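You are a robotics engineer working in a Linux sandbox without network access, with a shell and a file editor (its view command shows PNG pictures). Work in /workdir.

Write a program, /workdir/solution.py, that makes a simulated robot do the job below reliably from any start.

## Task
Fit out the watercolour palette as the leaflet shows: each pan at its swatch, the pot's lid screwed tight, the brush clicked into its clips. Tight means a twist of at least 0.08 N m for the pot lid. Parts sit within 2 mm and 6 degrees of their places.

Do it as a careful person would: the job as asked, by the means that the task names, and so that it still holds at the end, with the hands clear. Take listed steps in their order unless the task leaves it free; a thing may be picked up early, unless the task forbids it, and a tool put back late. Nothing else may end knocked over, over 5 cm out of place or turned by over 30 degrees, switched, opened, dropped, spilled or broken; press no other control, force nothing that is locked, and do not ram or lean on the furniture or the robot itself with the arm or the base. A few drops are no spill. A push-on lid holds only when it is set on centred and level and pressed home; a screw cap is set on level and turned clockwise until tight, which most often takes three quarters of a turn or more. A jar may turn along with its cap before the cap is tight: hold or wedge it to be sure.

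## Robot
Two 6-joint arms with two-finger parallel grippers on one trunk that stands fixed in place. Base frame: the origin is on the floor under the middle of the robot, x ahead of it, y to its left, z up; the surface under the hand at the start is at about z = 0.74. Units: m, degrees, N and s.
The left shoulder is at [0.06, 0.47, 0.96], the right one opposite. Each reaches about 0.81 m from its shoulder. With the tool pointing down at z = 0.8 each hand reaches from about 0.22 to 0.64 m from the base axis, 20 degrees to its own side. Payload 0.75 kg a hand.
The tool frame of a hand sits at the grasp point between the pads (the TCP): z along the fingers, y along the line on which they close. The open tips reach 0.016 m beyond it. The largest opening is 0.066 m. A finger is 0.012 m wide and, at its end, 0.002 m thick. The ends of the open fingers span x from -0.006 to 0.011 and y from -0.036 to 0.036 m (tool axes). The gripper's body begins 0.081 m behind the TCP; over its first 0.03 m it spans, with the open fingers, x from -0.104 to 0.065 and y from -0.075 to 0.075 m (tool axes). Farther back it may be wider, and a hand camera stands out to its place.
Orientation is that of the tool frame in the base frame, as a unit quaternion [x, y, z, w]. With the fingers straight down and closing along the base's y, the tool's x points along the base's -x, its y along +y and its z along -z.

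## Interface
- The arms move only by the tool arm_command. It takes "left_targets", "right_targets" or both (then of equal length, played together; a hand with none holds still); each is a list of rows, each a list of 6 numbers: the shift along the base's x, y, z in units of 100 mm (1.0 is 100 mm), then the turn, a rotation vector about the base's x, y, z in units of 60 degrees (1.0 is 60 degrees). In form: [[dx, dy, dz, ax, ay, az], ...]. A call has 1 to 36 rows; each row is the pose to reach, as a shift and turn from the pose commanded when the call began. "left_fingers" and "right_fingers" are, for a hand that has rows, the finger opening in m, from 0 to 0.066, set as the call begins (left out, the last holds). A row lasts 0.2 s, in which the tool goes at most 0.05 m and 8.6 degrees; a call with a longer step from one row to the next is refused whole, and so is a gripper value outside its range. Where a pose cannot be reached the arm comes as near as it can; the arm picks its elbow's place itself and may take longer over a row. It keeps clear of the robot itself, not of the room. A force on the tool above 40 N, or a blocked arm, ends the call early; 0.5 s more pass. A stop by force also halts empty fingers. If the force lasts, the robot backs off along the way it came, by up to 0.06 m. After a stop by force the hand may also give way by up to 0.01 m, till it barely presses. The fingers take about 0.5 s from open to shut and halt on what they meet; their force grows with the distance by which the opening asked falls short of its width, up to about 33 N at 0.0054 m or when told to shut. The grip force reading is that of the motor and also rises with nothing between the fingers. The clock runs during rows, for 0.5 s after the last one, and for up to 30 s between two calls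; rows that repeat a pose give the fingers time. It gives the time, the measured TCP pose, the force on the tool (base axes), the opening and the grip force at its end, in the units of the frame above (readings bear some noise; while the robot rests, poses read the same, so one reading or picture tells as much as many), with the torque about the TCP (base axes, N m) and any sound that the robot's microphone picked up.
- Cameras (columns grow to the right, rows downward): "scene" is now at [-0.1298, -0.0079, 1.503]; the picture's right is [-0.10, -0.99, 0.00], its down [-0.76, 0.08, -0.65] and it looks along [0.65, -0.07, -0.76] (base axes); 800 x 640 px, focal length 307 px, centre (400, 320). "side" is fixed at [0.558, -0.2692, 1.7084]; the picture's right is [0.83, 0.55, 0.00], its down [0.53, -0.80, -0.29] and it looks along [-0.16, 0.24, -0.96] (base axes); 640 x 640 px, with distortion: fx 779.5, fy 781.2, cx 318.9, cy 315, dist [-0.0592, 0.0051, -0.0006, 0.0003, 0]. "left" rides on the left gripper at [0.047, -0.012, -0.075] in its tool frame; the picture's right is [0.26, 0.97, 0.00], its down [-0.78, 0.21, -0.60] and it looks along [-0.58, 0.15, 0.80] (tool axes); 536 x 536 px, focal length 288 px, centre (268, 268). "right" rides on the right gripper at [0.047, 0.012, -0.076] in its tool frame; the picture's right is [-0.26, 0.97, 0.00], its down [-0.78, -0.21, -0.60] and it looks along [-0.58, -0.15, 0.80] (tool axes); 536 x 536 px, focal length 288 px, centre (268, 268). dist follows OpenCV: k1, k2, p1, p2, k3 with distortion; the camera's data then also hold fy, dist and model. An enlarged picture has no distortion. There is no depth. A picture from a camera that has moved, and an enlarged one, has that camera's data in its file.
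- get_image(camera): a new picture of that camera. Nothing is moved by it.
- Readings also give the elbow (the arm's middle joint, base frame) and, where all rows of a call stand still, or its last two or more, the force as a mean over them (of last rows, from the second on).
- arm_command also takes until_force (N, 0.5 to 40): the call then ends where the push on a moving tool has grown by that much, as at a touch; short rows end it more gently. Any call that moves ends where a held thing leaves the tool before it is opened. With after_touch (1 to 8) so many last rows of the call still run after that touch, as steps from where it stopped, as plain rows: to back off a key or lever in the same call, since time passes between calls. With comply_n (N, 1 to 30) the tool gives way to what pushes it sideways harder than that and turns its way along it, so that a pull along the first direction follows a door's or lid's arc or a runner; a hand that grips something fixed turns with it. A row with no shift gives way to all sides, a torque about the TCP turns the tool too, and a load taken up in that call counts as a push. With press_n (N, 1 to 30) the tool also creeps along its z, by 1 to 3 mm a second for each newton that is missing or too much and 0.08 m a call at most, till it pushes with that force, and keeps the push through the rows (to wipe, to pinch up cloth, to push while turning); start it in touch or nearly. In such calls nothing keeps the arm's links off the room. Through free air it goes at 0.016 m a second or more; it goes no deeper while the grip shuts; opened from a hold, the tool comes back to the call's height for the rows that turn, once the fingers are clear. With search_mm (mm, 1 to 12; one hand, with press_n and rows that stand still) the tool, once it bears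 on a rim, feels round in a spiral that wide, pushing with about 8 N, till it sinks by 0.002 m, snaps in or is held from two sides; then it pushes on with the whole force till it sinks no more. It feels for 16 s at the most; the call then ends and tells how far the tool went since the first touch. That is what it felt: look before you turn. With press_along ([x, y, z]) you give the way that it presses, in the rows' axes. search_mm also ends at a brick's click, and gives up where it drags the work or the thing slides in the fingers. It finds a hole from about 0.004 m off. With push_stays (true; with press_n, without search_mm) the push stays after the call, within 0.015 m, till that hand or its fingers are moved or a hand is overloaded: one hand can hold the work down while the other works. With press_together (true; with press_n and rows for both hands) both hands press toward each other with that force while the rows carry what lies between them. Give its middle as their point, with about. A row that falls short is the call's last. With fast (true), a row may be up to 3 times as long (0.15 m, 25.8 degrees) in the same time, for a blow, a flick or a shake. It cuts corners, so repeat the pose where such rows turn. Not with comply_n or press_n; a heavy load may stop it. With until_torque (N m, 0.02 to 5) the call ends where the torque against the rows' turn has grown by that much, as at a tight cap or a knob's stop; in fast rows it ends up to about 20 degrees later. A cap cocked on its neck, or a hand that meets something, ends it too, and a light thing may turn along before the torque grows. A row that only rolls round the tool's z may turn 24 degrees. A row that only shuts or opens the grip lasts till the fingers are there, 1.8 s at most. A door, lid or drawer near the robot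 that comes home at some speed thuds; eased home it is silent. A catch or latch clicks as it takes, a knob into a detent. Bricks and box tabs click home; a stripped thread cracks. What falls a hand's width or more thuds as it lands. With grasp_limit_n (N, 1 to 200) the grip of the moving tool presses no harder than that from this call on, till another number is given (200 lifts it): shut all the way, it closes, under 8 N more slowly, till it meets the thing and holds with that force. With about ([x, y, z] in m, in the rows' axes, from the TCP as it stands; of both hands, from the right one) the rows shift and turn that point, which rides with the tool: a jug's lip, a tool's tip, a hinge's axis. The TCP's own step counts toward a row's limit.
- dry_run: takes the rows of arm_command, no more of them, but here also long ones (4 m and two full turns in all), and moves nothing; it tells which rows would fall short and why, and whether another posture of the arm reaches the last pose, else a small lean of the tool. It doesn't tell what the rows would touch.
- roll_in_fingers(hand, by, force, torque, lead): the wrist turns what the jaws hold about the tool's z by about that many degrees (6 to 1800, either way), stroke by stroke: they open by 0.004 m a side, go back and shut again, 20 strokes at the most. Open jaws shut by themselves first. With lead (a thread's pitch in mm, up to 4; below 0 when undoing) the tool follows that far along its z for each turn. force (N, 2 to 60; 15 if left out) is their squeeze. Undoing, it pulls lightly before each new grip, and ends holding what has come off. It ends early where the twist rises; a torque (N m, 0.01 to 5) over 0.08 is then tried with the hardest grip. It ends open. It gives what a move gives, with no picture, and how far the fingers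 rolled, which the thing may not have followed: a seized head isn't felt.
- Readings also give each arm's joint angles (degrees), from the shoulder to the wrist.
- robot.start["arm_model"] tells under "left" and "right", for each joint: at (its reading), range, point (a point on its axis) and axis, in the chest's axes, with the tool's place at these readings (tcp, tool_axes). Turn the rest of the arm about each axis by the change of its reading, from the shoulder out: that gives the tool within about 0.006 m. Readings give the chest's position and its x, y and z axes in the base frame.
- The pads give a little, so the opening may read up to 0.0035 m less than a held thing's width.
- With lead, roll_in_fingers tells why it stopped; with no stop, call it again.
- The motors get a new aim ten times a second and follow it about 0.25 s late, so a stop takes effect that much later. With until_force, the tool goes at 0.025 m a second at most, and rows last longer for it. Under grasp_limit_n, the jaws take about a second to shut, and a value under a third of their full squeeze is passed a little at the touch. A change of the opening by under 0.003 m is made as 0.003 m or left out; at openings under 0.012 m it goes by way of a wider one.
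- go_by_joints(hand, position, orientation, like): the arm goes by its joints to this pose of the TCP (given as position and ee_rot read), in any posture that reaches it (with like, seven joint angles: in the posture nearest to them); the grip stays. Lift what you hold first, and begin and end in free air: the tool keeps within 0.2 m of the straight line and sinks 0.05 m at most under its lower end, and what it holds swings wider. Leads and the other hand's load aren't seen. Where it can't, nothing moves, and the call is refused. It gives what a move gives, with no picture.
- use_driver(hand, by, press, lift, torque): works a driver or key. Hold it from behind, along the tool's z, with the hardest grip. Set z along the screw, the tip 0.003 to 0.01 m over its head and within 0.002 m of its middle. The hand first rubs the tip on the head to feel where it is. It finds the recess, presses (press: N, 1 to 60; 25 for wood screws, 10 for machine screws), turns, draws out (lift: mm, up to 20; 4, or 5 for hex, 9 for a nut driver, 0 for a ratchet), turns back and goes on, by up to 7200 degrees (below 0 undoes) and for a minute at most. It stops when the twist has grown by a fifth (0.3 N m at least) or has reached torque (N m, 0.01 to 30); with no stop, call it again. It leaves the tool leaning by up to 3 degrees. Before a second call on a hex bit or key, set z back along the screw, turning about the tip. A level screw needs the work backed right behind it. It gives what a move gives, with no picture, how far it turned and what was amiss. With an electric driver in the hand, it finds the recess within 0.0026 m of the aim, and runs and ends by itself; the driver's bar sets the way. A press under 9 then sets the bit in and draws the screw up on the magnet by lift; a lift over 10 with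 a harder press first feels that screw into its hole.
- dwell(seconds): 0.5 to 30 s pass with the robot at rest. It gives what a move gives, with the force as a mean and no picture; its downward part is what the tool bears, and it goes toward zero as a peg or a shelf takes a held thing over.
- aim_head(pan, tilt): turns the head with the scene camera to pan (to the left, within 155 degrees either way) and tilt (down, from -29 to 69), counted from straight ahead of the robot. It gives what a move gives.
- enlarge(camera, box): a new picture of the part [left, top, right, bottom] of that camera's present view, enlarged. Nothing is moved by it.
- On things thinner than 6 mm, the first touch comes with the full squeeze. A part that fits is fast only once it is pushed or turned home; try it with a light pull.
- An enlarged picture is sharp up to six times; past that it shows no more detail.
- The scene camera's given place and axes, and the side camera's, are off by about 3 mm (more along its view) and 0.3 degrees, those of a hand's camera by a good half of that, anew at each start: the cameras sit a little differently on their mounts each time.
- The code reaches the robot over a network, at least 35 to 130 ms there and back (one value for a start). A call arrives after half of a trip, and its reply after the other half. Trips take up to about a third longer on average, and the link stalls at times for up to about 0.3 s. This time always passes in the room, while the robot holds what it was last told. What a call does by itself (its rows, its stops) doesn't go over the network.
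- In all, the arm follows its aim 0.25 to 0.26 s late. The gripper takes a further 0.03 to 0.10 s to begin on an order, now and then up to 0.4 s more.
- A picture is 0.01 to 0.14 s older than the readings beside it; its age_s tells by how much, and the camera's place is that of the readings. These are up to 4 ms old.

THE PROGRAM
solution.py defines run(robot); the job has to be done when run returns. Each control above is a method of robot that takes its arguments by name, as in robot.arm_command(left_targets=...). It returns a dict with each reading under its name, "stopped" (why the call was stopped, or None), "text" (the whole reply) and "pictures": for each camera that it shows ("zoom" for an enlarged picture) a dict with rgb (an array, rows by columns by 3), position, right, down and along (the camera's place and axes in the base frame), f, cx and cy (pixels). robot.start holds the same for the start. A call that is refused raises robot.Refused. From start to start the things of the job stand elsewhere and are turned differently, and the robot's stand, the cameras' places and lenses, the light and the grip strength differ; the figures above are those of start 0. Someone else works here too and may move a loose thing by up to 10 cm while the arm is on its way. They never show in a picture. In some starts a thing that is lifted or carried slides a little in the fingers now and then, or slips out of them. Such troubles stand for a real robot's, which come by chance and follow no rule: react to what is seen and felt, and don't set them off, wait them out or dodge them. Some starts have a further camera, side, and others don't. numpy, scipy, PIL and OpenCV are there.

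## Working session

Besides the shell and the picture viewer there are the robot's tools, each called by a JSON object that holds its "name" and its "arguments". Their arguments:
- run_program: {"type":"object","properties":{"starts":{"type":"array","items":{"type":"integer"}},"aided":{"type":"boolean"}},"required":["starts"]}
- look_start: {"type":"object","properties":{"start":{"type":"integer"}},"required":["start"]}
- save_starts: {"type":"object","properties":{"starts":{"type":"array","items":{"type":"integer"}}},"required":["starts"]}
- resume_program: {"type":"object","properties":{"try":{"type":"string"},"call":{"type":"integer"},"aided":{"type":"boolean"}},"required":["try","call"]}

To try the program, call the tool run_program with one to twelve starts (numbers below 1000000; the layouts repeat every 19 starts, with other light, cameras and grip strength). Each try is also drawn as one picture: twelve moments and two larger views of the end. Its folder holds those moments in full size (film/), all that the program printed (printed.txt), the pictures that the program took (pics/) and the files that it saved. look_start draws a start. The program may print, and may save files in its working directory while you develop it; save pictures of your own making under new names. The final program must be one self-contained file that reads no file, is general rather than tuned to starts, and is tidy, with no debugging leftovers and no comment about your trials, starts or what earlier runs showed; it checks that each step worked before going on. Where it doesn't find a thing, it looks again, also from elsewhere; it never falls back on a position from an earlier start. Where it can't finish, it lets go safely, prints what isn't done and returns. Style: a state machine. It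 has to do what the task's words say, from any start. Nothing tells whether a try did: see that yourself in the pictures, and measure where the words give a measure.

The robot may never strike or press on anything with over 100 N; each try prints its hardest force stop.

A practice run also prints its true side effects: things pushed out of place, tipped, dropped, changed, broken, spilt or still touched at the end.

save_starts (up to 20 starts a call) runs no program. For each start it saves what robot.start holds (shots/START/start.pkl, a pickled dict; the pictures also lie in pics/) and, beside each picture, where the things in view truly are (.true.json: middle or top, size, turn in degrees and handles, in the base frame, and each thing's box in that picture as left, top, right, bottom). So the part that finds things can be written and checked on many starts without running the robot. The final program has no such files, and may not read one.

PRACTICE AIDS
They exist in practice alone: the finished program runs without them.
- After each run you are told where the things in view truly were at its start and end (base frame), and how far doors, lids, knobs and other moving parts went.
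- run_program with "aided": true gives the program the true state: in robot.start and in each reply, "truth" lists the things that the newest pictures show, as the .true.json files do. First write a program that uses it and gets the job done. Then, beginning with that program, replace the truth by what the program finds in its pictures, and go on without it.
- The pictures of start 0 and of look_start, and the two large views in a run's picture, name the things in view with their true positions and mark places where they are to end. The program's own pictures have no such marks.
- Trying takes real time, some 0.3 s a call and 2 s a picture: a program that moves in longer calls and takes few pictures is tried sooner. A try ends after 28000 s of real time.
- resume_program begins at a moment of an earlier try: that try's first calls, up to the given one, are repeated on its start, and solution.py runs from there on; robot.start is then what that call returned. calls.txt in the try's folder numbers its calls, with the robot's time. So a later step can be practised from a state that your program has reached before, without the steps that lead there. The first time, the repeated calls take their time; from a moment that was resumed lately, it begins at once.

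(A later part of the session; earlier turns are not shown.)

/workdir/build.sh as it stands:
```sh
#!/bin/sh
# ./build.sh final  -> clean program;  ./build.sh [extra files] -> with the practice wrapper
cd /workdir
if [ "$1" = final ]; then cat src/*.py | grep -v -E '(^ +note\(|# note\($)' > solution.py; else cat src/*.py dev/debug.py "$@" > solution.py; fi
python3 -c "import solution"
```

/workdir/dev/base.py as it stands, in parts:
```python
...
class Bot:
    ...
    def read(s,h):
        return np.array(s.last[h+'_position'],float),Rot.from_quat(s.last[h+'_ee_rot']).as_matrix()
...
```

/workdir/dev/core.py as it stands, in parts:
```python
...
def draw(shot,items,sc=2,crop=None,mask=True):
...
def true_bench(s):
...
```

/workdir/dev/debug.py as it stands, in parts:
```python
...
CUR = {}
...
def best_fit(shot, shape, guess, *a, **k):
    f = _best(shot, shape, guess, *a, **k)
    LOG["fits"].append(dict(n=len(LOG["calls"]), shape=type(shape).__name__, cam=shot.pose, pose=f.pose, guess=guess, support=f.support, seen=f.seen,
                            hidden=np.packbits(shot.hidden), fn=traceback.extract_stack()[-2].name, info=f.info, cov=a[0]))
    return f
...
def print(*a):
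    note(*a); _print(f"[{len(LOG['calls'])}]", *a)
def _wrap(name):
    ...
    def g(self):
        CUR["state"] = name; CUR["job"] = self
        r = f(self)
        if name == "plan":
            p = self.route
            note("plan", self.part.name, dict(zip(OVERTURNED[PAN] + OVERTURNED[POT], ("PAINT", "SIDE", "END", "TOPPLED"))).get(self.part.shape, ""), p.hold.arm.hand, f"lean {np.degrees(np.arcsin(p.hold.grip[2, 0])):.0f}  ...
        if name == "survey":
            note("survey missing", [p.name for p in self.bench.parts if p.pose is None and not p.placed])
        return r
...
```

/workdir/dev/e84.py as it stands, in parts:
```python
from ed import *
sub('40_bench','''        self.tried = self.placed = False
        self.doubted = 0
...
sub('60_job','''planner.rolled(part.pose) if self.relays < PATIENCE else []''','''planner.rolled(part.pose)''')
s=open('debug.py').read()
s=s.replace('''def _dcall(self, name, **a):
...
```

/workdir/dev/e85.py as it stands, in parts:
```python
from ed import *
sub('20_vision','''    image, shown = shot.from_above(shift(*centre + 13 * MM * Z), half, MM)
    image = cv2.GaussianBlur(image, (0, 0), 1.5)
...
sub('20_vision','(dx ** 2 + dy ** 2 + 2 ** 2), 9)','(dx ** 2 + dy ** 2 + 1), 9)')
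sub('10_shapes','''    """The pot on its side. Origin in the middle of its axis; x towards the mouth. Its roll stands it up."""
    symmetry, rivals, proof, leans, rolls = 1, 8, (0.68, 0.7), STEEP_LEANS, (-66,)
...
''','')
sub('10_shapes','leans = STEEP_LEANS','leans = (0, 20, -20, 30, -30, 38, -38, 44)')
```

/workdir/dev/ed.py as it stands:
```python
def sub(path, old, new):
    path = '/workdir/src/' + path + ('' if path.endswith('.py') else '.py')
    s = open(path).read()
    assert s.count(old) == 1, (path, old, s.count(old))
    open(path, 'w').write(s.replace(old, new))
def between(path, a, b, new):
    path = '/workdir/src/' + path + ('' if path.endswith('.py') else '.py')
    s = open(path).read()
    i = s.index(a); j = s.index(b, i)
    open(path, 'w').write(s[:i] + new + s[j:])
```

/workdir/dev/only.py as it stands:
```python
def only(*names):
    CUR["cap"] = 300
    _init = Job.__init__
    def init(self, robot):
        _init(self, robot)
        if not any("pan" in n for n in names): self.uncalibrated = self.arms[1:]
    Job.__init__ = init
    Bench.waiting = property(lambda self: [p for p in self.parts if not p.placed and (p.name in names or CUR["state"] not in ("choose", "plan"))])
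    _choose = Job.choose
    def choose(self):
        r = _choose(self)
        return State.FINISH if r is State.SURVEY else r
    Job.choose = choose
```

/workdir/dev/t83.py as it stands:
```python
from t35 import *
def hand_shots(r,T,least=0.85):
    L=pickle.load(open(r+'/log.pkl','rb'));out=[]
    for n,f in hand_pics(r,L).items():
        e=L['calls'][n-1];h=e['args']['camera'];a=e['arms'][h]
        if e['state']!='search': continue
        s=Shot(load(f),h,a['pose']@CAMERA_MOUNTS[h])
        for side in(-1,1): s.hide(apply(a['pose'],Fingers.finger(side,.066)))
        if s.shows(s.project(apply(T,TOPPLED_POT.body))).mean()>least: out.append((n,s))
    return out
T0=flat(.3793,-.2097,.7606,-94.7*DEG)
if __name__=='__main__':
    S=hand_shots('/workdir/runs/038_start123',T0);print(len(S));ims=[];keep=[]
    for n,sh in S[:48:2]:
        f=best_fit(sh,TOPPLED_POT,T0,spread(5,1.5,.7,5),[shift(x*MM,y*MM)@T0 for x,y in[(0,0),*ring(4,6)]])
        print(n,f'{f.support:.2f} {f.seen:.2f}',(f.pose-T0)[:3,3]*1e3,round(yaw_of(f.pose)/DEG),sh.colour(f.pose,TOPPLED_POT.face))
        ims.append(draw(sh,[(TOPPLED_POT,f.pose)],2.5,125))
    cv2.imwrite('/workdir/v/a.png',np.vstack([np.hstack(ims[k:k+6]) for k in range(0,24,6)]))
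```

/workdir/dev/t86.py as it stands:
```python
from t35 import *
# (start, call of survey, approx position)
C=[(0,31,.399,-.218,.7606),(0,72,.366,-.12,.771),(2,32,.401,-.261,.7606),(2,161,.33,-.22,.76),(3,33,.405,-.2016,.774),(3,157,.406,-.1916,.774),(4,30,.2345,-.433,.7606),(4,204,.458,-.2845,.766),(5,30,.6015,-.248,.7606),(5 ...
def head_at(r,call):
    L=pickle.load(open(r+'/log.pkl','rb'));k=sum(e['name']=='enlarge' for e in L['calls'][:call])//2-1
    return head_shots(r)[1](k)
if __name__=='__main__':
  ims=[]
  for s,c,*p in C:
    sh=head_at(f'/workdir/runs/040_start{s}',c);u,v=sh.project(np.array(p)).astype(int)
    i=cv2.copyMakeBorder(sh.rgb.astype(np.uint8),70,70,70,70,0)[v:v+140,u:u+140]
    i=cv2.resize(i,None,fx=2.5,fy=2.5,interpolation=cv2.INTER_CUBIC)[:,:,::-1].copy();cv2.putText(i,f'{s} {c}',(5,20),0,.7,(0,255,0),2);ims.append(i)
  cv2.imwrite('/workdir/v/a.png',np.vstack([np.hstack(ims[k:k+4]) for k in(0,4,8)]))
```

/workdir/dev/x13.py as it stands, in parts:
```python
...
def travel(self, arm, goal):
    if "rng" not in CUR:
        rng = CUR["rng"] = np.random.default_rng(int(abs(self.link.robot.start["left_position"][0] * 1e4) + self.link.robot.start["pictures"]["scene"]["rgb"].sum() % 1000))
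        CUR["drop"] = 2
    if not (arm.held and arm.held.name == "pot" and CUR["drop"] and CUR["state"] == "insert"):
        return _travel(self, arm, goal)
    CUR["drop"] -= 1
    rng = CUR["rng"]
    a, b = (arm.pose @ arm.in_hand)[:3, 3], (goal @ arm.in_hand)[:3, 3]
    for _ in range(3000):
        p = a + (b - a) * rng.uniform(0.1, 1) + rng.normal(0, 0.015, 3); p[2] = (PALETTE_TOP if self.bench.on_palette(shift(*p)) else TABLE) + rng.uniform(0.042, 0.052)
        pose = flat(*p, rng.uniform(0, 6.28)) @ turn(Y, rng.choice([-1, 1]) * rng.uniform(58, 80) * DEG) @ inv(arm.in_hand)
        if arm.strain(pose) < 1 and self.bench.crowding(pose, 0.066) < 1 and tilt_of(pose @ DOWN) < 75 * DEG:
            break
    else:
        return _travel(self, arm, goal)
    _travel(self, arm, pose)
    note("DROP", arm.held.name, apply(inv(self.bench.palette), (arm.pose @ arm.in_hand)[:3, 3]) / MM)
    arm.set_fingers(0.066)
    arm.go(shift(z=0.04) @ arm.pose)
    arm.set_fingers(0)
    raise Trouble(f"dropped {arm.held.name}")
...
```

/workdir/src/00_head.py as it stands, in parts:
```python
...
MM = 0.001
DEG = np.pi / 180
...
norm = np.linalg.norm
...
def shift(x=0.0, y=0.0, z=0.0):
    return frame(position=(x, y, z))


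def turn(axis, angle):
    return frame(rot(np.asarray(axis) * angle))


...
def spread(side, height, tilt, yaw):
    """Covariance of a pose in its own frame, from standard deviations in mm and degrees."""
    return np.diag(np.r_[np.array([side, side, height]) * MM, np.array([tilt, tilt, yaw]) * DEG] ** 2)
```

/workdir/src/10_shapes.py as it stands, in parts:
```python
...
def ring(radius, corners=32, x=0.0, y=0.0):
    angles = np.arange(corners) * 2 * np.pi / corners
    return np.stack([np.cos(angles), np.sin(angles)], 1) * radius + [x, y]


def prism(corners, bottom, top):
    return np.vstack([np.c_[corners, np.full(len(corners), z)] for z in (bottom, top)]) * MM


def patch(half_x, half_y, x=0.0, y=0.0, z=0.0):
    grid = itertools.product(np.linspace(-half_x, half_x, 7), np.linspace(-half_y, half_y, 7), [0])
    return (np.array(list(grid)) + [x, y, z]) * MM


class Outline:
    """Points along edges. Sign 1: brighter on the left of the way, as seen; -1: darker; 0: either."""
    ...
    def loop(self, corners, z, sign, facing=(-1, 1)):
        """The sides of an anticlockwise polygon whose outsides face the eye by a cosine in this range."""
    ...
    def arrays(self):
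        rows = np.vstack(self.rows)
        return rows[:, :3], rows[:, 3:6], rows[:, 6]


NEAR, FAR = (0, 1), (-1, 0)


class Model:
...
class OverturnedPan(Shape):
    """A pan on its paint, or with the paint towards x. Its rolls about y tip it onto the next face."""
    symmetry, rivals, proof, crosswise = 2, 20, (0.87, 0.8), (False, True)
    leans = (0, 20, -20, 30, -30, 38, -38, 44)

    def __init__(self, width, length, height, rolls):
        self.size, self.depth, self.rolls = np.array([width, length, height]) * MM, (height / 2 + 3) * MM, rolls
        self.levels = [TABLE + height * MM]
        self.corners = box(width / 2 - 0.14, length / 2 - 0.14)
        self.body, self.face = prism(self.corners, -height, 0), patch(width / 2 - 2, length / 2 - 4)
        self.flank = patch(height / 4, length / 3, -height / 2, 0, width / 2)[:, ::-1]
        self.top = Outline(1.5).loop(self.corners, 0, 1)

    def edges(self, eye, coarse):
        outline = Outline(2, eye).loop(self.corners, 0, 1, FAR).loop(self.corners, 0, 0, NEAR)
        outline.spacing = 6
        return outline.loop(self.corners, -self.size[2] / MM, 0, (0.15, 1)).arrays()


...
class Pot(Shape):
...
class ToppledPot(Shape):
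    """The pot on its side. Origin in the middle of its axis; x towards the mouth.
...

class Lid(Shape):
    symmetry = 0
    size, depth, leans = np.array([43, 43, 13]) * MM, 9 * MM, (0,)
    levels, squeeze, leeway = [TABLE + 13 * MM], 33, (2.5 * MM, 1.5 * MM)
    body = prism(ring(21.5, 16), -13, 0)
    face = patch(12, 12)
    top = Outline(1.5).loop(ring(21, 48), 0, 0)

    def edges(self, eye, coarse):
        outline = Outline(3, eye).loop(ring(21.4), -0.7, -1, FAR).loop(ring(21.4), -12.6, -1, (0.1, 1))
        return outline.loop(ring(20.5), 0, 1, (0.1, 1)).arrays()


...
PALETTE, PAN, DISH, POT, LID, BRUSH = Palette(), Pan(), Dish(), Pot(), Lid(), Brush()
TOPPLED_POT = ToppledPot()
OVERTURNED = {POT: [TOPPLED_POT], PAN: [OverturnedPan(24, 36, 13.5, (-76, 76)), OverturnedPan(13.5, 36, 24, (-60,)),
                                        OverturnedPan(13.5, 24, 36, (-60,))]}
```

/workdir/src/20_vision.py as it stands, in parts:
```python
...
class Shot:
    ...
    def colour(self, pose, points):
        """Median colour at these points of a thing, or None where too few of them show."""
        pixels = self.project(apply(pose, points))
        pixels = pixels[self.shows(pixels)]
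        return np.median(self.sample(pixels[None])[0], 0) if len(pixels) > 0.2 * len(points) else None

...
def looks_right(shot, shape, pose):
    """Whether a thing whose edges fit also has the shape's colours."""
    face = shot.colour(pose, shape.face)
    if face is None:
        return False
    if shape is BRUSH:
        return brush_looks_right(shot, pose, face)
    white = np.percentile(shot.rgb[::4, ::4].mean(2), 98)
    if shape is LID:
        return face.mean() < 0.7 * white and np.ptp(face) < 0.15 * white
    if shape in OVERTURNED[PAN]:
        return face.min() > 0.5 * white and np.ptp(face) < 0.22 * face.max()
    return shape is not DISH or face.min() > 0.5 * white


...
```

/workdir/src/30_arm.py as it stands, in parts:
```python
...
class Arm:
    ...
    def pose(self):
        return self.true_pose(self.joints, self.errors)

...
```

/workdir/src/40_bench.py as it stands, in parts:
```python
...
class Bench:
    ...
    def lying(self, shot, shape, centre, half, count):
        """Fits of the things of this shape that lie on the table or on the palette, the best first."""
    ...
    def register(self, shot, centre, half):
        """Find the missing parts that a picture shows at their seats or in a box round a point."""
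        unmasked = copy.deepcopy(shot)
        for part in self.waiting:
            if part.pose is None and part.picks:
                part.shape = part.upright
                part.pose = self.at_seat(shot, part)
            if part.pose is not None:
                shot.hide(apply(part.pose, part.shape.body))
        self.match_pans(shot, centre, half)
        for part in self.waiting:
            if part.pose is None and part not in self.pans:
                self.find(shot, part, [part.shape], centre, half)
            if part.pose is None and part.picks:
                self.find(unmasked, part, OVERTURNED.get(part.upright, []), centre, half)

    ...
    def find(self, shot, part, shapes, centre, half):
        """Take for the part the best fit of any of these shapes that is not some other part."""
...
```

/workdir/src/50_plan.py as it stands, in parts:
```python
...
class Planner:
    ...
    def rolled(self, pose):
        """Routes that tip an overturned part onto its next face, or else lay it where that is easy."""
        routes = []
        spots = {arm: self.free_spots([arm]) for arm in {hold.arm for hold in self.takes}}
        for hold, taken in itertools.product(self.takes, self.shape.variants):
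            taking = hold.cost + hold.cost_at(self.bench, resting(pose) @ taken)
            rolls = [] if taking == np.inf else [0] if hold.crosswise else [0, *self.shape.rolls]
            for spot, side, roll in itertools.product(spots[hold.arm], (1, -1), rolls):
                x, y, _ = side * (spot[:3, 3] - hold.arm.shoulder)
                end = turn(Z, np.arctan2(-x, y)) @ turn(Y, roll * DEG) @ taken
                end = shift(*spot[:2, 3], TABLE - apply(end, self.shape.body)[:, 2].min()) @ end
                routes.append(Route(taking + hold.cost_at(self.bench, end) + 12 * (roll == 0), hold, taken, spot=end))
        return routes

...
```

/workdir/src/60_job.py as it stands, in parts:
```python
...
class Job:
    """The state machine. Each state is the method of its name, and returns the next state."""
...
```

```bash
cd /workdir; for s in 3 6 7 9; do echo == $s; grep -v -E "calibrate|inspect|swatch|in hand|inserted" runs/041_start$s/notes.txt | cut -c1-110; done
```

```text
== 3
[6] survey missing ['pan 7']
[15] plan pot  right lean 0 xFalse cost 0.0 [ 410.1  -304.79  778.71] 
[18] part pot ['0.90'] [ 412.3  -304.57  779.74] tilt 0 
[20] part pot ['0.86'] [ 412.39 -304.65  779.68] tilt 1 
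[24] DROP pot [116.24 -35.62  49.43]
[27] insert: dropped pot
[33] survey missing ['pan 7', 'pot']
[68] plan pot TOPPLED right lean -20 xFalse cost 1.0 [ 404.87 -204.67  772.19] relay
[71] part pot ['0.86'] [ 404.49 -203.9   773.64] tilt 1 
[74] part pot ['0.96'] [ 404.8  -203.71  774.23] tilt 1 
[92] survey missing []
[92] plan pot  right lean 10 xFalse cost 0.1 [ 380.72 -288.33  778.71] 
[95] part pot ['0.96'] [ 382.7  -288.7   779.77] tilt 0 
[97] part pot ['0.94'] [ 382.5  -288.47  780.11] tilt 0 
[101] DROP pot [ 92.76 -44.1   44.46]
[104] insert: dropped pot
[109] survey missing ['pot']
[174] plan pot TOPPLED right lean -20 xFalse cost 1.4 [ 397.91 -164.08  774.23] relay
[177] part pot ['0.94'] [ 397.98 -161.28  770.71] tilt 20 
[179] part pot ['0.94'] [ 398.04 -161.56  770.92] tilt 20 
[201] survey missing []
[201] plan pot  right lean -10 xFalse cost 0.2 [ 289.08 -160.75  778.8 ] 
[204] part pot ['0.96'] [ 289.61 -161.83  779.93] tilt 0 
[206] part pot ['0.96'] [ 289.61 -161.77  779.87] tilt 0 
[217] check pot 0.99 [ 0.14 -0.25  0.62] 0.2
[218] Not done: pan 1, pan 2, pan 3, pan 4, pan 5, pan 6, pan 7, pan 8, mixing dish, lid, brush
== 6
[6] survey missing ['pan 4', 'pan 7']
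[15] plan pot  right lean 0 xFalse cost 0.0 [ 233.36 -116.96  778.91] 
[18] part pot ['0.95'] [ 233.8  -116.83  779.82] tilt 0 
[20] part pot ['0.86'] [ 233.89 -116.65  779.87] tilt 0 
[24] DROP pot [ 74.82 -97.48  45.92]
[27] insert: dropped pot
[32] survey missing ['pan 4', 'pan 7', 'pot']
[41] plan pot TOPPLED right lean -20 xFalse cost 1.0 [ 291.04 -133.8   763.55] relay
[44] part pot ['0.82'] [ 290.12 -132.74  762.57] tilt 11 
[46] part pot ['0.93'] [ 290.35 -132.49  763.06] tilt 11 
[65] survey missing ['pan 4', 'pan 7']
[65] plan pot  right lean 10 xFalse cost 0.1 [ 356.45 -210.39  778.82] 
[68] part pot ['0.97'] [ 356.52 -210.04  779.77] tilt 0 
[70] part pot ['0.94'] [ 356.57 -210.05  780.01] tilt 0 
[74] DROP pot [104.77 -81.4   54.56]
[77] insert: dropped pot
[82] survey missing ['pan 4', 'pan 7']
[82] plan pot TOPPLED right lean 0 xFalse cost 2.0 [ 274.71 -236.13  759.37] relay
[85] part pot ['0.81'] [ 276.03 -235.33  760.75] tilt 1 
[87] part pot ['0.77'] [ 275.76 -235.43  760.93] tilt 1 
[108] survey missing ['pan 4', 'pan 7']
[108] plan pot  right lean -10 xFalse cost 0.2 [ 425.42 -311.83  778.75] 
[111] part pot ['1.00'] [ 427.12 -311.5   779.7 ] tilt 0 
[113] part pot ['1.00'] [ 427.02 -311.51  779.69] tilt 0 
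[127] check pot 0.96 [ 0.29 -0.54  0.7 ] 0.1
[128] Not done: pan 1, pan 2, pan 3, pan 4, pan 5, pan 6, pan 7, pan 8, mixing dish, lid, brush
== 7
[6] survey missing []
[17] plan pot  right lean -10 xFalse cost 0.2 [ 221.67 -105.05  779.2 ] 
[20] part pot ['0.81'] [ 221.37 -105.31  780.46] tilt 0 
[22] part pot ['0.82'] [ 221.38 -104.99  780.37] tilt 0 
[26] DROP pot [  94.09 -152.43   31.35]
[29] insert: dropped pot
[34] survey missing []
[34] plan pot TOPPLED right lean -20 xFalse cost 1.0 [272.74 -94.6  760.35] relay
[37] part pot ['0.80'] [271.1  -94.16 760.71] tilt 0 
[39] part pot ['0.89'] [271.21 -93.69 761.06] tilt 0 
[61] survey missing []
[61] plan pot  right lean 0 xFalse cost 0.0 [ 332.29 -184.04  779.31] 
[64] part pot ['0.88'] [ 330.86 -182.87  779.51] tilt 0 
[66] part pot ['0.76'] [ 330.94 -182.65  779.59] tilt 1 
[70] DROP pot [118.4  -49.    35.58]
[73] insert: dropped pot
[78] survey missing ['pot']
[185] search: the pot is nowhere to be seen
[190] survey missing ['pot']
[299] search: the pot is nowhere to be seen
== 9
[6] survey missing ['pan 4']
[15] plan pot  right lean 0 xFalse cost 0.0 [ 411.18 -229.82  779.23] 
[18] part pot ['0.82'] [ 409.86 -229.01  779.6 ] tilt 0 
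[20] part pot ['0.81'] [ 409.9  -228.79  779.49] tilt 0 
[24] DROP pot [169.23  -4.51  38.22]
[27] insert: dropped pot
[32] survey missing ['pan 4']
[32] plan pot TOPPLED right lean -20 xFalse cost 1.0 [ 416.52 -207.54  759.98] relay
[35] part pot ['0.94'] [ 415.55 -206.76  760.26] tilt 0 
[37] part pot ['0.94'] [ 415.54 -206.8   760.3 ] tilt 0 
[57] survey missing ['pan 4']
[57] plan pot  right lean 10 xFalse cost 0.1 [ 367.48 -217.94  779.18] 
[60] part pot ['0.99'] [ 366.29 -216.97  779.67] tilt 0 
[64] part pot ['0.97'] [ 366.1  -216.74  779.78] tilt 0 
[71] DROP pot [138.44 -88.45  30.66]
[74] insert: dropped pot
[80] survey missing ['pan 4']
[80] plan pot TOPPLED right lean -20 xFalse cost 1.0 [ 327.13 -197.44  760.13] relay
[84] part pot ['0.93'] [ 326.71 -196.3   759.94] tilt 0 
[86] part pot ['0.96'] [ 326.78 -196.24  760.46] tilt 0 
[106] survey missing ['pan 4']
[106] plan pot  right lean -10 xFalse cost 0.2 [ 368.47 -219.17  779.23] 
[109] part pot ['0.98'] [ 368.19 -219.25  779.73] tilt 0 
[111] part pot ['0.96'] [ 368.15 -219.01  779.56] tilt 0 
[128] check pot 0.99 [-0.02 -0.48  0.7 ] 0.3
[129] Not done: pan 1, pan 2, pan 3, pan 4, pan 5, pan 6, pan 7, pan 8, mixing dish, lid, brush
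```

```bash
cd /workdir/dev && cat > t92.py <<'EOF'
from t86 import *
sh=head_at('/workdir/runs/041_start7',78)
cv2.imwrite('/workdir/v/a.png',sh.rgb[:,:,::-1].astype(np.uint8))
EOF
python3 t92.py
```

```text
(no output)
```

View /workdir/v/a.png

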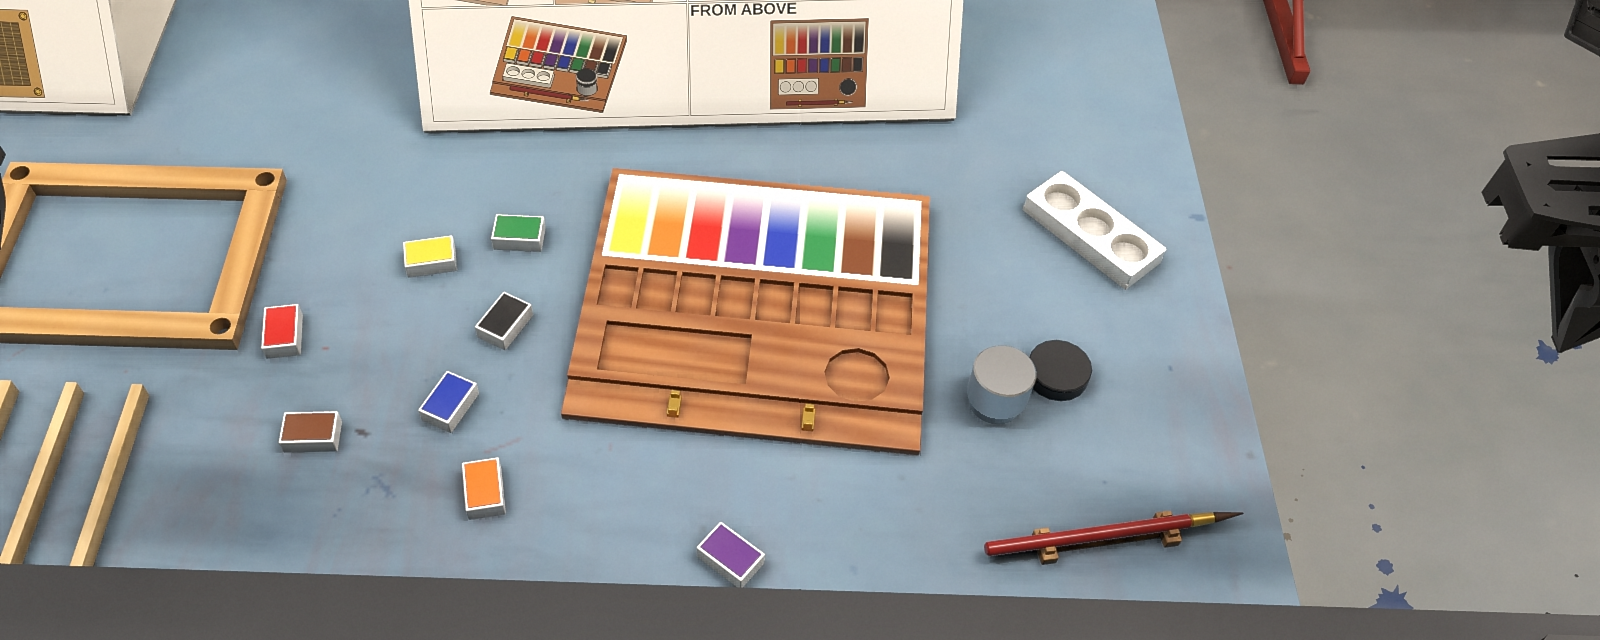

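```bash
cd /workdir/dev && cat > e86.py <<'EOF'
from ed import *
sub('10_shapes','''class Lid(Shape):''','''class InvertedPot(Shape):
    """The pot on its mouth. Its rolls lay it on its side."""
    symmetry, proof, leans, rolls = 0, (0.75, 0.6), STEEP_LEANS, (-76, 76)
    size, depth, levels = Pot.size, 20 * MM, Pot.levels
    body = prism(ring(20.6, 16), -39, 0)
    face = patch(12, 12)
    top = Outline(1.5).loop(ring(20, 48), 0, 0)

    def edges(self, eye, coarse):
        return Outline(3, eye).loop(ring(19.8), 0, 0).loop(ring(20.6), -28, 0, (0.3, 1)).arrays()


class Lid(Shape):''')
sub('10_shapes','''    leans = (0, 20, -20, 30, -30, 38, -38, 44)
''','''    leans = STEEP_LEANS
''')
sub('10_shapes','''NEAR, FAR = (0, 1), (-1, 0)
''','''NEAR, FAR = (0, 1), (-1, 0)
STEEP_LEANS = (0, 20, -20, 30, -30, 38, -38, 44)
''')
between('10_shapes','OVERTURNED = {','\n\n','''OVERTURNED = {
    PAN: [OverturnedPan(24, 36, 13.5, (-76, 76)), OverturnedPan(13.5, 36, 24, (-60,)),
          OverturnedPan(13.5, 24, 36, (-60,))],
    POT: [TOPPLED_POT, InvertedPot()],
}''')
sub('50_plan','''                end = turn(Z, np.arctan2(-x, y)) @ turn(Y, roll * DEG) @ taken
''','''                end = turn(Z, np.arctan2(-x, y)) @ turn(Y, roll * DEG) @ (taken if self.shape.symmetry else np.eye(4))
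''')
sub('40_bench','''                self.find(unmasked, part, OVERTURNED.get(part.upright, []), centre, half)''','''                self.find(unmasked if part in self.pans else shot, part, OVERTURNED.get(part.upright, []), centre, half)''')
s=open('debug.py').read().replace('"TOPPLED")','"TOPPLED", "INVERTED")');open('debug.py','w').write(s)
EOF
python3 e86.py; tail -12 ../src/10_shapes.py; cat > t93.py <<'EOF'
from t86 import *
import t83
I=OVERTURNED[POT][1];ims=[]
for r,s,c in(('040',2,161),('040',5,155),('041',7,78)):
    r=f'/workdir/runs/{r}_start{s}';sh=head_at(r,c);b=true_bench(s)
    fs=b.lying(sh,I,b.MIDDLE,(.26,.48),4)
    print(s,[(f'{x.support:.2f}',(x.pose[:3,3]*1e3).round(),sh.colour(x.pose,I.face).round()) for x in fs],'lid',b.lid.pose[:3,3])
    T=fs[0].pose;ims.append(draw(sh,[(I,T)],3,150))
    S=[x for x in t83.hand_shots(r,T@shift(z=-.02)) if x[0]>c]
    o=[]
    for k,(n,h) in enumerate(S):
        f=best_fit(h,I,T,spread(5,1.5,.7,.1),[shift(x*MM,y*MM)@T for x,y in[(0,0),*ring(4,6)]]);o.append(f'{f.support:.2f}@{norm((h.pose-T)[:3,3]):.2f}')
        if k in(1,3,5,7): ims.append(draw(h,[(I,f.pose)],2.5,150))
    print('  ',*o)
cv2.imwrite('/workdir/v/a.png',np.vstack([np.hstack(ims[k:k+5]) for k in range(0,len(ims)-4,5)]))
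EOF
python3 t93.py
```

```text
        return outline.arrays()


PALETTE, PAN, DISH, POT, LID, BRUSH = Palette(), Pan(), Dish(), Pot(), Lid(), Brush()
TOPPLED_POT = ToppledPot()
OVERTURNED = {
    PAN: [OverturnedPan(24, 36, 13.5, (-76, 76)), OverturnedPan(13.5, 36, 24, (-60,)),
          OverturnedPan(13.5, 24, 36, (-60,))],
    POT: [TOPPLED_POT, InvertedPot()],
}


2 [('0.90', array([ 353., -242.,  779.]), array([157., 148., 139.], dtype=float32))] lid [ 0.34 -0.32  0.75]
   0.93@0.30 0.93@0.24 1.00@0.21 0.88@0.32 0.94@0.23 0.84@0.37 0.90@0.25 0.95@0.39 0.91@0.47 0.86@0.65 0.92@0.23 1.00@0.21 0.91@0.32 0.88@0.26 0.93@0.42 0.81@0.38 0.86@0.33 0.91@0.32 0.79@0.25 0.98@0.32 0.91@0.56 1.00@0.22 1.00@0.21 1.00@0.25 0.84@0.54
5 [('0.81', array([ 360., -224.,  779.]), array([144., 137., 132.], dtype=float32))] lid [ 0.28 -0.36  0.75]
   0.98@0.31 0.95@0.25 1.00@0.22 0.93@0.31 0.95@0.25 1.00@0.21 1.00@0.22 0.97@0.31 0.92@0.24 1.00@0.21 0.93@0.33 0.90@0.27
7 [('0.81', array([ 364., -181.,  779.]), array([177., 171., 164.], dtype=float32))] lid [ 0.39 -0.22  0.75]
   0.84@0.34 0.88@0.27 0.97@0.23 1.00@0.22 1.00@0.22 0.84@0.35 0.88@0.28 0.97@0.23 0.79@0.35 0.92@0.23
```

View /workdir/v/a.png

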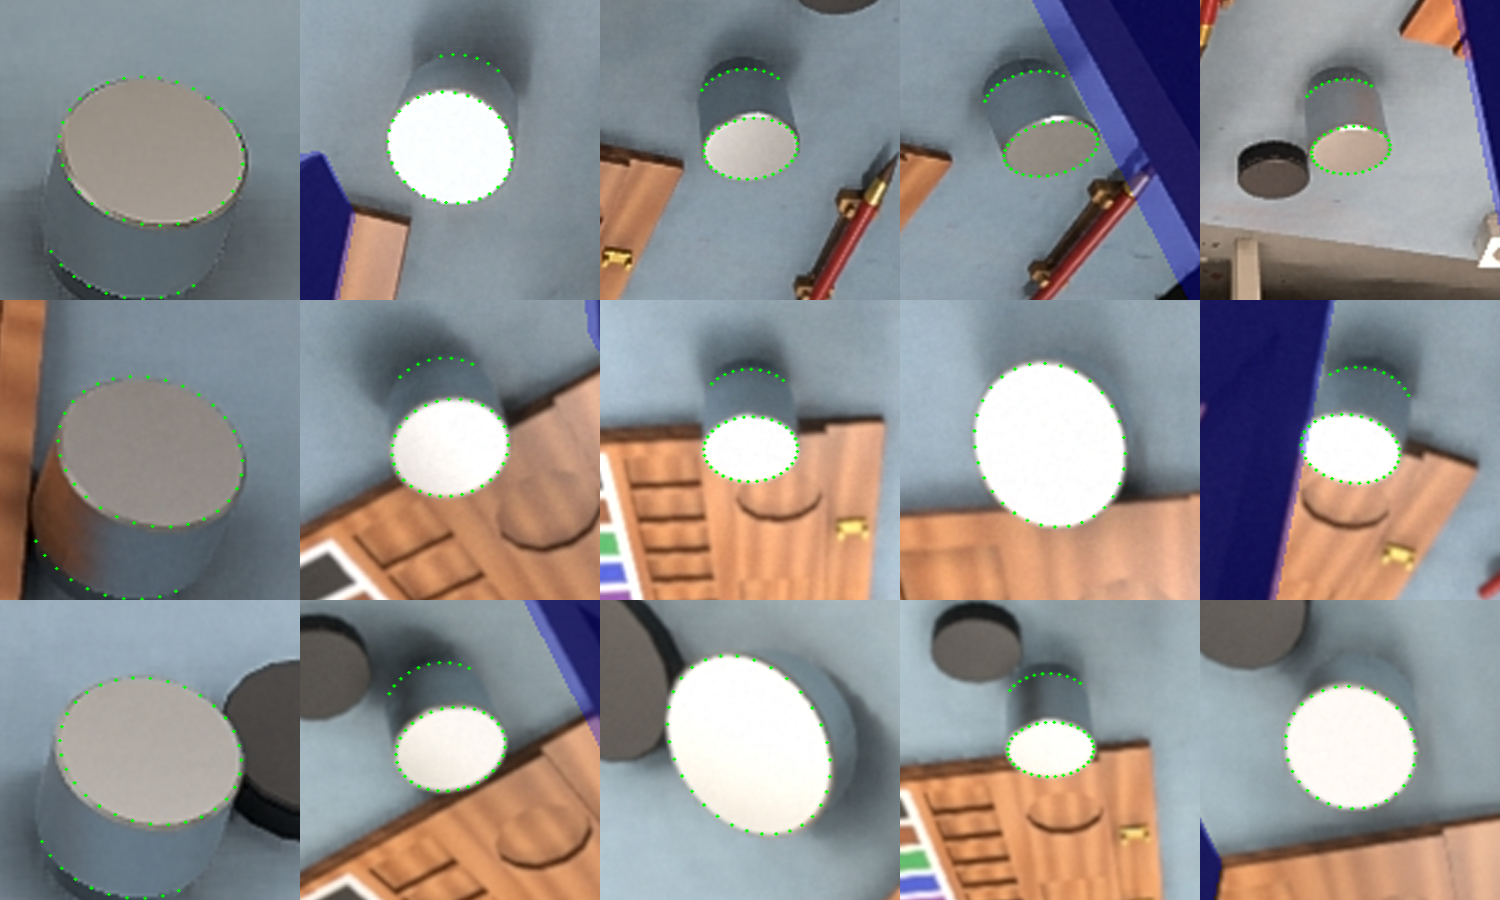

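```bash
cd /workdir/dev && cat > e87.py <<'EOF'
from ed import *
sub('10_shapes','TOPPLED_POT = ToppledPot()','TOPPLED_POT, INVERTED_POT = ToppledPot(), InvertedPot()')
sub('10_shapes','[TOPPLED_POT, InvertedPot()]','[TOPPLED_POT, INVERTED_POT]')
sub('20_vision','''    if shape in OVERTURNED[PAN]:
        return face.min()''','''    if shape in (*OVERTURNED[PAN], INVERTED_POT):
        return face.min()''')
EOF
python3 e87.py; sed 's/CUR\["drop"\] = 2/CUR["drop"] = 1/' x13.py > x14.py; cat >> x14.py <<'EOF'
ToppledPot.rolls = (66,)
_sd = Job.set_down
def set_down(self):
    if self.part.shape is TOPPLED_POT: ToppledPot.rolls = (-66,)
    return _sd(self)
Job.set_down = set_down
CUR["cap"] = 230
EOF
cd .. && ./build.sh dev/only.py dev/x14.py
```

```text
(no output)
```

{"name": "run_program", "arguments": {"starts": [0,6,7,9]}}

```text
start 0: the program ran to its end; ended at 376 s after 160 calls; force stops 0; side effects: none; picture: runs/042_start0/film.png
truly, at the start (base frame, m): watercolour palette middle [0.425, -0.052, 0.748], turned -90.0 degrees; paint pan middle [0.427, 0.194, 0.747], turned -132.0 degrees; paint pan middle [0.382, 0.134, 0.747], turned -66.0 degrees; paint pan middle [0.515, 0.13, 0.747], turned 42.0 degrees; paint pan middle [0.24, 0.167, 0.747], turned -173.0 degrees; paint pan middle [0.324, 0.186, 0.747], turned 129.0 degrees; paint pan middle [0.503, 0.217, 0.747], turned -152.0 degrees; paint pan middle [0.281, 0.253, 0.747], turned -100.0 degrees; paint pan middle [0.452, 0.117, 0.747], turned 52.0 degrees; mixing dish middle [0.52, -0.226, 0.748], turned 1.0 degrees; water pot middle [0.397, -0.234, 0.759], turned -22.0 degrees; pot lid middle [0.31, -0.332, 0.746], turned 164.0 degrees; travel brush middle [0.239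, -0.191, 0.752], turned -101.0 degrees; brush rest middle [0.24, -0.187, 0.746], turned -101.0 degrees; mould rib middle [0.282, 0.355, 0.747], turned -90.0 degrees; mould rib middle [0.282, 0.4, 0.747], turned -90.0 degrees
truly, at the end (base frame, m): watercolour palette middle [0.424, -0.053, 0.748], turned -90.0 degrees; paint pan middle [0.427, 0.194, 0.747], turned -132.0 degrees; paint pan middle [0.382, 0.134, 0.747], turned -66.0 degrees; paint pan middle [0.515, 0.13, 0.747], turned 42.0 degrees; paint pan middle [0.24, 0.167, 0.747], turned -173.0 degrees; paint pan middle [0.324, 0.186, 0.747], turned 129.0 degrees; paint pan middle [0.503, 0.217, 0.747], turned -152.0 degrees; paint pan middle [0.281, 0.253, 0.747], turned -100.0 degrees; paint pan middle [0.452, 0.117, 0.747], turned 52.0 degrees; mixing dish middle [0.52, -0.226, 0.748], turned 1.0 degrees; water pot middle [0.366, -0.128, 0.768], turned -123.0 degrees; pot lid middle [0.31, -0.332, 0.746], turned 164.0 degrees; travel brush middle [0.239, -0.191, 0.752], turned -101.0 degrees; mould rib middle [0.282, 0.4, 0.747], turned -90.0 degrees; mould rib middle [0.282, 0.445, 0.747], turned -90.0 degrees; mould rib middle [0.282, 0.355, 0.747], turned -90.0 degrees
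[26] insert: dropped pot
[160] Not done: pan 1, pan 2, pan 3, pan 4, pan 5, pan 6, pan 7, pan 8, mixing dish, lid, brush

start 6: the program ran to its end; ended at 281 s after 123 calls; force stops 0; side effects: none; picture: runs/042_start6/film.png
truly, at the start (base frame, m): watercolour palette middle [0.424, -0.055, 0.748], turned -91.0 degrees; paint pan middle [0.57, 0.1, 0.747], turned 91.0 degrees; paint pan middle [0.252, 0.009, 0.747], turned 26.0 degrees; paint pan middle [0.564, 0.198, 0.747], turned 104.0 degrees; paint pan middle [0.228, 0.118, 0.747], turned 97.0 degrees; paint pan middle [0.447, 0.206, 0.747], turned 159.0 degrees; paint pan middle [0.499, 0.129, 0.747], turned -14.0 degrees; paint pan middle [0.22, 0.188, 0.747], turned -107.0 degrees; paint pan middle [0.354, 0.115, 0.747], turned -130.0 degrees; mixing dish middle [0.507, -0.243, 0.748], turned -178.0 degrees; water pot middle [0.24, -0.117, 0.759], turned 161.0 degrees; pot lid middle [0.364, -0.289, 0.746], turned 94.0 degrees; travel brush middle [0.241, -0.277, 0.752], turned -105.0 degrees; brush rest middle [0.243, -0.274, 0.746], turned -105.0 degrees; mould rib middle [0.282, 0.355, 0.747], turned -90.0 degrees; mould rib middle [0.282, 0.4, 0.747], turned -90.0 degrees
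truly, at the end (base frame, m): watercolour palette middle [0.423, -0.056, 0.748], turned -91.0 degrees; paint pan middle [0.57, 0.1, 0.747], turned 91.0 degrees; paint pan middle [0.252, 0.009, 0.747], turned 26.0 degrees; paint pan middle [0.564, 0.198, 0.747], turned 104.0 degrees; paint pan middle [0.228, 0.118, 0.747], turned 97.0 degrees; paint pan middle [0.447, 0.206, 0.747], turned 159.0 degrees; paint pan middle [0.499, 0.129, 0.747], turned -14.0 degrees; paint pan middle [0.22, 0.188, 0.747], turned -107.0 degrees; paint pan middle [0.354, 0.115, 0.747], turned -130.0 degrees; mixing dish middle [0.507, -0.243, 0.748], turned -178.0 degrees; water pot middle [0.364, -0.129, 0.768], turned 146.0 degrees; pot lid middle [0.364, -0.289, 0.746], turned 94.0 degrees; travel brush middle [0.241, -0.277, 0.752], turned -105.0 degrees; mould rib middle [0.282, 0.445, 0.747], turned -90.0 degrees; mould rib middle [0.282, 0.4, 0.747], turned -90.0 degrees; mould rib middle [0.282, 0.49, 0.747], turned -90.0 degrees
[27] insert: dropped pot
[123] Not done: pan 1, pan 2, pan 3, pan 4, pan 5, pan 6, pan 7, pan 8, mixing dish, lid, brush

start 7: the program ran to its end; ended at 288 s after 130 calls; force stops 0; side effects: none; picture: runs/042_start7/film.png
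truly, at the start (base frame, m): watercolour palette middle [0.44, -0.011, 0.748], turned -95.0 degrees; paint pan middle [0.473, 0.226, 0.747], turned -168.0 degrees; paint pan middle [0.282, 0.162, 0.747], turned -78.0 degrees; paint pan middle [0.403, 0.319, 0.747], turned 100.0 degrees; paint pan middle [0.24, 0.001, 0.747], turned 142.0 degrees; paint pan middle [0.348, 0.194, 0.747], turned -114.0 degrees; paint pan middle [0.498, 0.164, 0.747], turned 178.0 degrees; paint pan middle [0.321, 0.282, 0.747], turned -176.0 degrees; paint pan middle [0.417, 0.165, 0.747], turned 63.0 degrees; mixing dish middle [0.515, -0.26, 0.748], turned 42.0 degrees; water pot middle [0.223, -0.101, 0.759], turned 33.0 degrees; pot lid middle [0.388, -0.22, 0.746], turned 150.0 degrees; travel brush middle [0.263, -0.24, 0.752], turned -79.0 degrees; brush rest middle [0.262, -0.236, 0.746], turned -79.0 degrees; mould rib middle [0.282, 0.405, 0.747], turned -90.0 degrees; palette leaflet middle [0.711, 0.049, 0.873], turned -86.0 degrees
truly, at the end (base frame, m): watercolour palette middle [0.439, -0.012, 0.748], turned -95.0 degrees; paint pan middle [0.473, 0.226, 0.747], turned -168.0 degrees; paint pan middle [0.282, 0.162, 0.747], turned -78.0 degrees; paint pan middle [0.403, 0.319, 0.747], turned 100.0 degrees; paint pan middle [0.24, 0.001, 0.747], turned 142.0 degrees; paint pan middle [0.348, 0.194, 0.747], turned -114.0 degrees; paint pan middle [0.498, 0.164, 0.747], turned 178.0 degrees; paint pan middle [0.321, 0.282, 0.747], turned -176.0 degrees; paint pan middle [0.417, 0.165, 0.747], turned 63.0 degrees; mixing dish middle [0.515, -0.26, 0.748], turned 42.0 degrees; water pot middle [0.375, -0.082, 0.768], turned -32.0 degrees; pot lid middle [0.388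, -0.22, 0.746], turned 150.0 degrees; travel brush middle [0.263, -0.24, 0.752], turned -79.0 degrees; mould rib middle [0.282, 0.45, 0.747], turned -90.0 degrees; mould rib middle [0.282, 0.405, 0.747], turned -90.0 degrees; mould rib middle [0.282, 0.495, 0.747], turned -90.0 degrees
[29] insert: dropped pot
[130] Not done: pan 1, pan 2, pan 3, pan 4, pan 5, pan 6, pan 7, pan 8, mixing dish, lid, brush

start 9: the program ran to its end; ended at 712 s after 230 calls; force stops 0; side effects: none; picture: runs/042_start9/film.png
truly, at the start (base frame, m): watercolour palette middle [0.42, -0.05, 0.748], turned -90.0 degrees; paint pan middle [0.42, 0.2, 0.747], turned -71.0 degrees; paint pan middle [0.391, 0.123, 0.747], turned 136.0 degrees; paint pan middle [0.552, 0.174, 0.747], turned -41.0 degrees; paint pan middle [0.231, 0.088, 0.747], turned 161.0 degrees; paint pan middle [0.246, 0.188, 0.747], turned -120.0 degrees; paint pan middle [0.518, 0.117, 0.747], turned 117.0 degrees; paint pan middle [0.255, 0.284, 0.747], turned 173.0 degrees; paint pan middle [0.487, 0.216, 0.747], turned 129.0 degrees; mixing dish middle [0.517, -0.285, 0.748], turned -122.0 degrees; water pot middle [0.407, -0.231, 0.759], turned -73.0 degrees; pot lid middle [0.399, -0.325, 0.746], turned 170.0 degrees; travel brush middle [0.232, -0.211, 0.752], turned -81.0 degrees; brush rest middle [0.232, -0.207, 0.746], turned -81.0 degrees; mould rib middle [0.282, 0.355, 0.747], turned -90.0 degrees; deckle frame middle [0.47, 0.405, 0.746], turned -90.0 degrees
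truly, at the end (base frame, m): watercolour palette middle [0.42, -0.05, 0.748], turned -90.0 degrees; paint pan middle [0.42, 0.2, 0.747], turned -71.0 degrees; paint pan middle [0.391, 0.123, 0.747], turned 136.0 degrees; paint pan middle [0.552, 0.174, 0.747], turned -41.0 degrees; paint pan middle [0.231, 0.088, 0.747], turned 161.0 degrees; paint pan middle [0.246, 0.188, 0.747], turned -120.0 degrees; paint pan middle [0.518, 0.117, 0.747], turned 117.0 degrees; paint pan middle [0.255, 0.284, 0.747], turned 173.0 degrees; paint pan middle [0.487, 0.216, 0.747], turned 129.0 degrees; mixing dish middle [0.517, -0.285, 0.748], turned -122.0 degrees; water pot middle [0.375, -0.19, 0.764], turned -1.0 degrees; pot lid middle [0.399, -0.325, 0.746], turned 170.0 degrees; travel brush middle [0.232, -0.211, 0.752], turned -81.0 degrees; deckle frame middle [0.47, 0.405, 0.746], turned -90.0 degrees; brush rest middle [0.232, -0.207, 0.746], turned -81.0 degrees; mould rib middle [0.282, 0.355, 0.747], turned -90.0 degrees
[28] insert: dropped pot
[74] pick: the pot is not where it was
[120] pick: the pot is not where it was
    state = getattr(self, state.name.lower())()
  File "solution.py", line 1894, in g
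    r = f(self)
  File "solution.py", line 1623, in search
    self.travel(arm, poses[self.troubles % len(poses)])
    ~~~~~~~~~~~^^^^^^^^^^^^^^^^^^^^^^^^^^^^^^^^^^^^^^^^
  File "solution.py", line 1932, in travel
    return _travel(self, arm, goal)
  File "solution.py", line 1385, in travel
    arm.go(first, first, last, last, goal)
    ~~~~~~^^^^^^^^^^^^^^^^^^^^^^^^^^^^^^^^
  File "solution.py", line 941, in go
    self.follow(poses[1:], pressing, push)
    ~~~~~~~~~~~^^^^^^^^^^^^^^^^^^^^^^^^^^^
  File "solution.py", line 901, in follow
    self.command(rows)
    ~~~~~~~~~~~~^^^^^^
  File "solution.py", line 923, in command
    reply = self.link.call("arm_command", **options)
  File "solution.py", line 1869, in _dcall
    raise RuntimeError("practice cap on calls")
RuntimeError: practice cap on calls
```

```bash
cd /workdir; for s in 0 6 7 9; do echo == $s; grep -v -E "calibrate|inspect|swatch|in hand|inserted" runs/042_start$s/notes.txt | cut -c1-110; done
```

```text
== 0
[6] survey missing []
[15] plan pot  right lean 0 xFalse cost 0.0 [ 401.67 -234.04  779.38] 
[18] part pot ['0.95'] [ 399.46 -232.18  778.68] tilt 0 
[20] part pot ['0.83'] [ 399.67 -232.2   778.91] tilt 0 
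[23] DROP pot [ 72.67 -18.89  48.38]
[26] insert: dropped pot
[31] survey missing ['pot']
[69] plan pot TOPPLED right lean -20 xFalse cost 1.0 [ 414.37 -142.59  773.49] relay
[72] part pot ['0.92'] [ 414.18 -142.57  771.07] tilt 17 
[75] part pot ['0.93'] [ 414.15 -141.99  771.42] tilt 17 
[95] survey missing []
[95] plan pot INVERTED right lean 20 xFalse cost 0.4 [ 378.78 -228.61  779.53] relay
[98] part pot ['0.97'] [ 376.81 -228.21  777.85] tilt 0 
[100] part pot ['0.88'] [ 376.69 -228.32  778.08] tilt 1 
[120] survey missing []
[120] plan pot TOPPLED right lean -20 xFalse cost 1.0 [ 435.82 -336.49  760.51] relay
[123] part pot ['0.95'] [ 433.19 -334.76  758.28] tilt 0 
[125] part pot ['0.98'] [ 433.13 -334.64  758.46] tilt 0 
[143] survey missing []
[143] plan pot  right lean 10 xFalse cost 0.1 [ 382.82 -231.56  779.32] 
[146] part pot ['0.96'] [ 380.65 -230.21  778.92] tilt 0 
[148] part pot ['0.94'] [ 380.66 -229.99  779.31] tilt 0 
[159] check pot 0.90 [0.43 0.07 0.78] 0.6
[160] Not done: pan 1, pan 2, pan 3, pan 4, pan 5, pan 6, pan 7, pan 8, mixing dish, lid, brush
== 6
[6] survey missing ['pan 4', 'pan 7']
[15] plan pot  right lean 0 xFalse cost 0.0 [ 233.35 -116.96  778.89] 
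[18] part pot ['0.91'] [ 233.7  -116.43  779.86] tilt 0 
[20] part pot ['0.88'] [ 233.95 -116.57  779.72] tilt 0 
[24] DROP pot [ 52.99 -80.16  43.93]
[27] insert: dropped pot
[32] survey missing ['pan 4', 'pan 7']
[32] plan pot TOPPLED right lean -20 xFalse cost 1.0 [ 356.5  -113.67  766.9 ] relay
[35] part pot ['0.92'] [ 353.94 -112.2   772.7 ] tilt 16 
[37] part pot ['0.85'] [ 353.49 -111.88  772.52] tilt 16 
[55] survey missing ['pan 4', 'pan 7']
[55] plan pot INVERTED right lean 20 xFalse cost 0.4 [ 375.14 -227.2   778.82] relay
[58] part pot ['0.94'] [ 375.35 -227.49  778.77] tilt 1 
[62] part pot ['0.88'] [ 375.55 -227.63  779.11] tilt 0 
[82] survey missing ['pan 4', 'pan 7']
[82] plan pot TOPPLED right lean -20 xFalse cost 1.0 [ 418.12 -337.65  761.5 ] relay
[85] part pot ['0.86'] [ 421.27 -338.36  760.29] tilt 7 
[87] part pot ['0.94'] [ 421.36 -338.76  760.53] tilt 7 
[104] survey missing ['pan 4', 'pan 7']
[104] plan pot  right lean 10 xFalse cost 0.1 [ 360.88 -208.37  778.77] 
[107] part pot ['0.97'] [ 361.06 -207.84  780.14] tilt 0 
[112] part pot ['0.94'] [ 361.09 -208.25  779.83] tilt 0 
[122] check pot 0.93 [ 0.46 -0.16  0.66] 0.4
[123] Not done: pan 1, pan 2, pan 3, pan 4, pan 5, pan 6, pan 7, pan 8, mixing dish, lid, brush
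== 7
[6] survey missing []
[17] plan pot  right lean -10 xFalse cost 0.2 [ 221.64 -105.07  779.24] 
[20] part pot ['0.79'] [ 221.28 -105.35  780.45] tilt 0 
[22] part pot ['0.82'] [ 221.43 -105.2   780.81] tilt 0 
[26] DROP pot [  92.71 -151.92   31.43]
[29] insert: dropped pot
[34] survey missing []
[34] plan pot TOPPLED right lean 0 xFalse cost 2.6 [269.76 -97.8  757.42] relay
[37] part pot ['0.72'] [267.13 -96.98 760.62] tilt 4 
[39] part pot ['0.81'] [267.45 -96.87 761.28] tilt 4 
[58] survey missing []
[58] plan pot INVERTED right lean 20 xFalse cost 0.4 [ 324.03 -230.91  778.65] relay
[61] part pot ['0.84'] [ 322.42 -229.94  778.88] tilt 1 
[63] part pot ['0.84'] [ 322.44 -230.2   778.66] tilt 1 
[85] survey missing []
[85] plan pot TOPPLED right lean -20 xFalse cost 1.0 [ 344.54 -189.45  760.47] relay
[88] part pot ['0.93'] [ 343.4  -188.2   759.77] tilt 0 
[90] part pot ['0.90'] [ 343.32 -188.31  760.09] tilt 0 
[111] survey missing []
[111] plan pot  right lean 0 xFalse cost 0.0 [ 331.23 -181.62  779.26] 
[114] part pot ['0.86'] [ 329.97 -180.37  779.56] tilt 1 
[116] part pot ['0.71'] [ 329.94 -180.58  779.42] tilt 1 
[129] check pot 0.89 [ 0.39 -0.03  0.77] 0.3
[130] Not done: pan 1, pan 2, pan 3, pan 4, pan 5, pan 6, pan 7, pan 8, mixing dish, lid, brush
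== 9
[6] survey missing ['pan 4']
[15] plan pot  right lean 0 xFalse cost 0.0 [ 411.12 -229.74  779.24] 
[18] part pot ['0.83'] [ 409.95 -229.08  779.72] tilt 0 
[20] part pot ['0.79'] [ 409.91 -229.08  779.79] tilt 0 
[25] DROP pot [124.26 -37.67  33.81]
[28] insert: dropped pot
[33] survey missing ['pan 4', 'pot']
[71] plan pot TOPPLED right lean -20 xFalse cost 1.0 [ 378.76 -187.64  764.83] relay
[74] pick: the pot is not where it was
[81] survey missing ['pot']
[117] plan pot TOPPLED right lean -20 xFalse cost 1.7 [ 379.01 -190.58  765.03] relay
[120] pick: the pot is not where it was
[127] survey missing ['pot']
```

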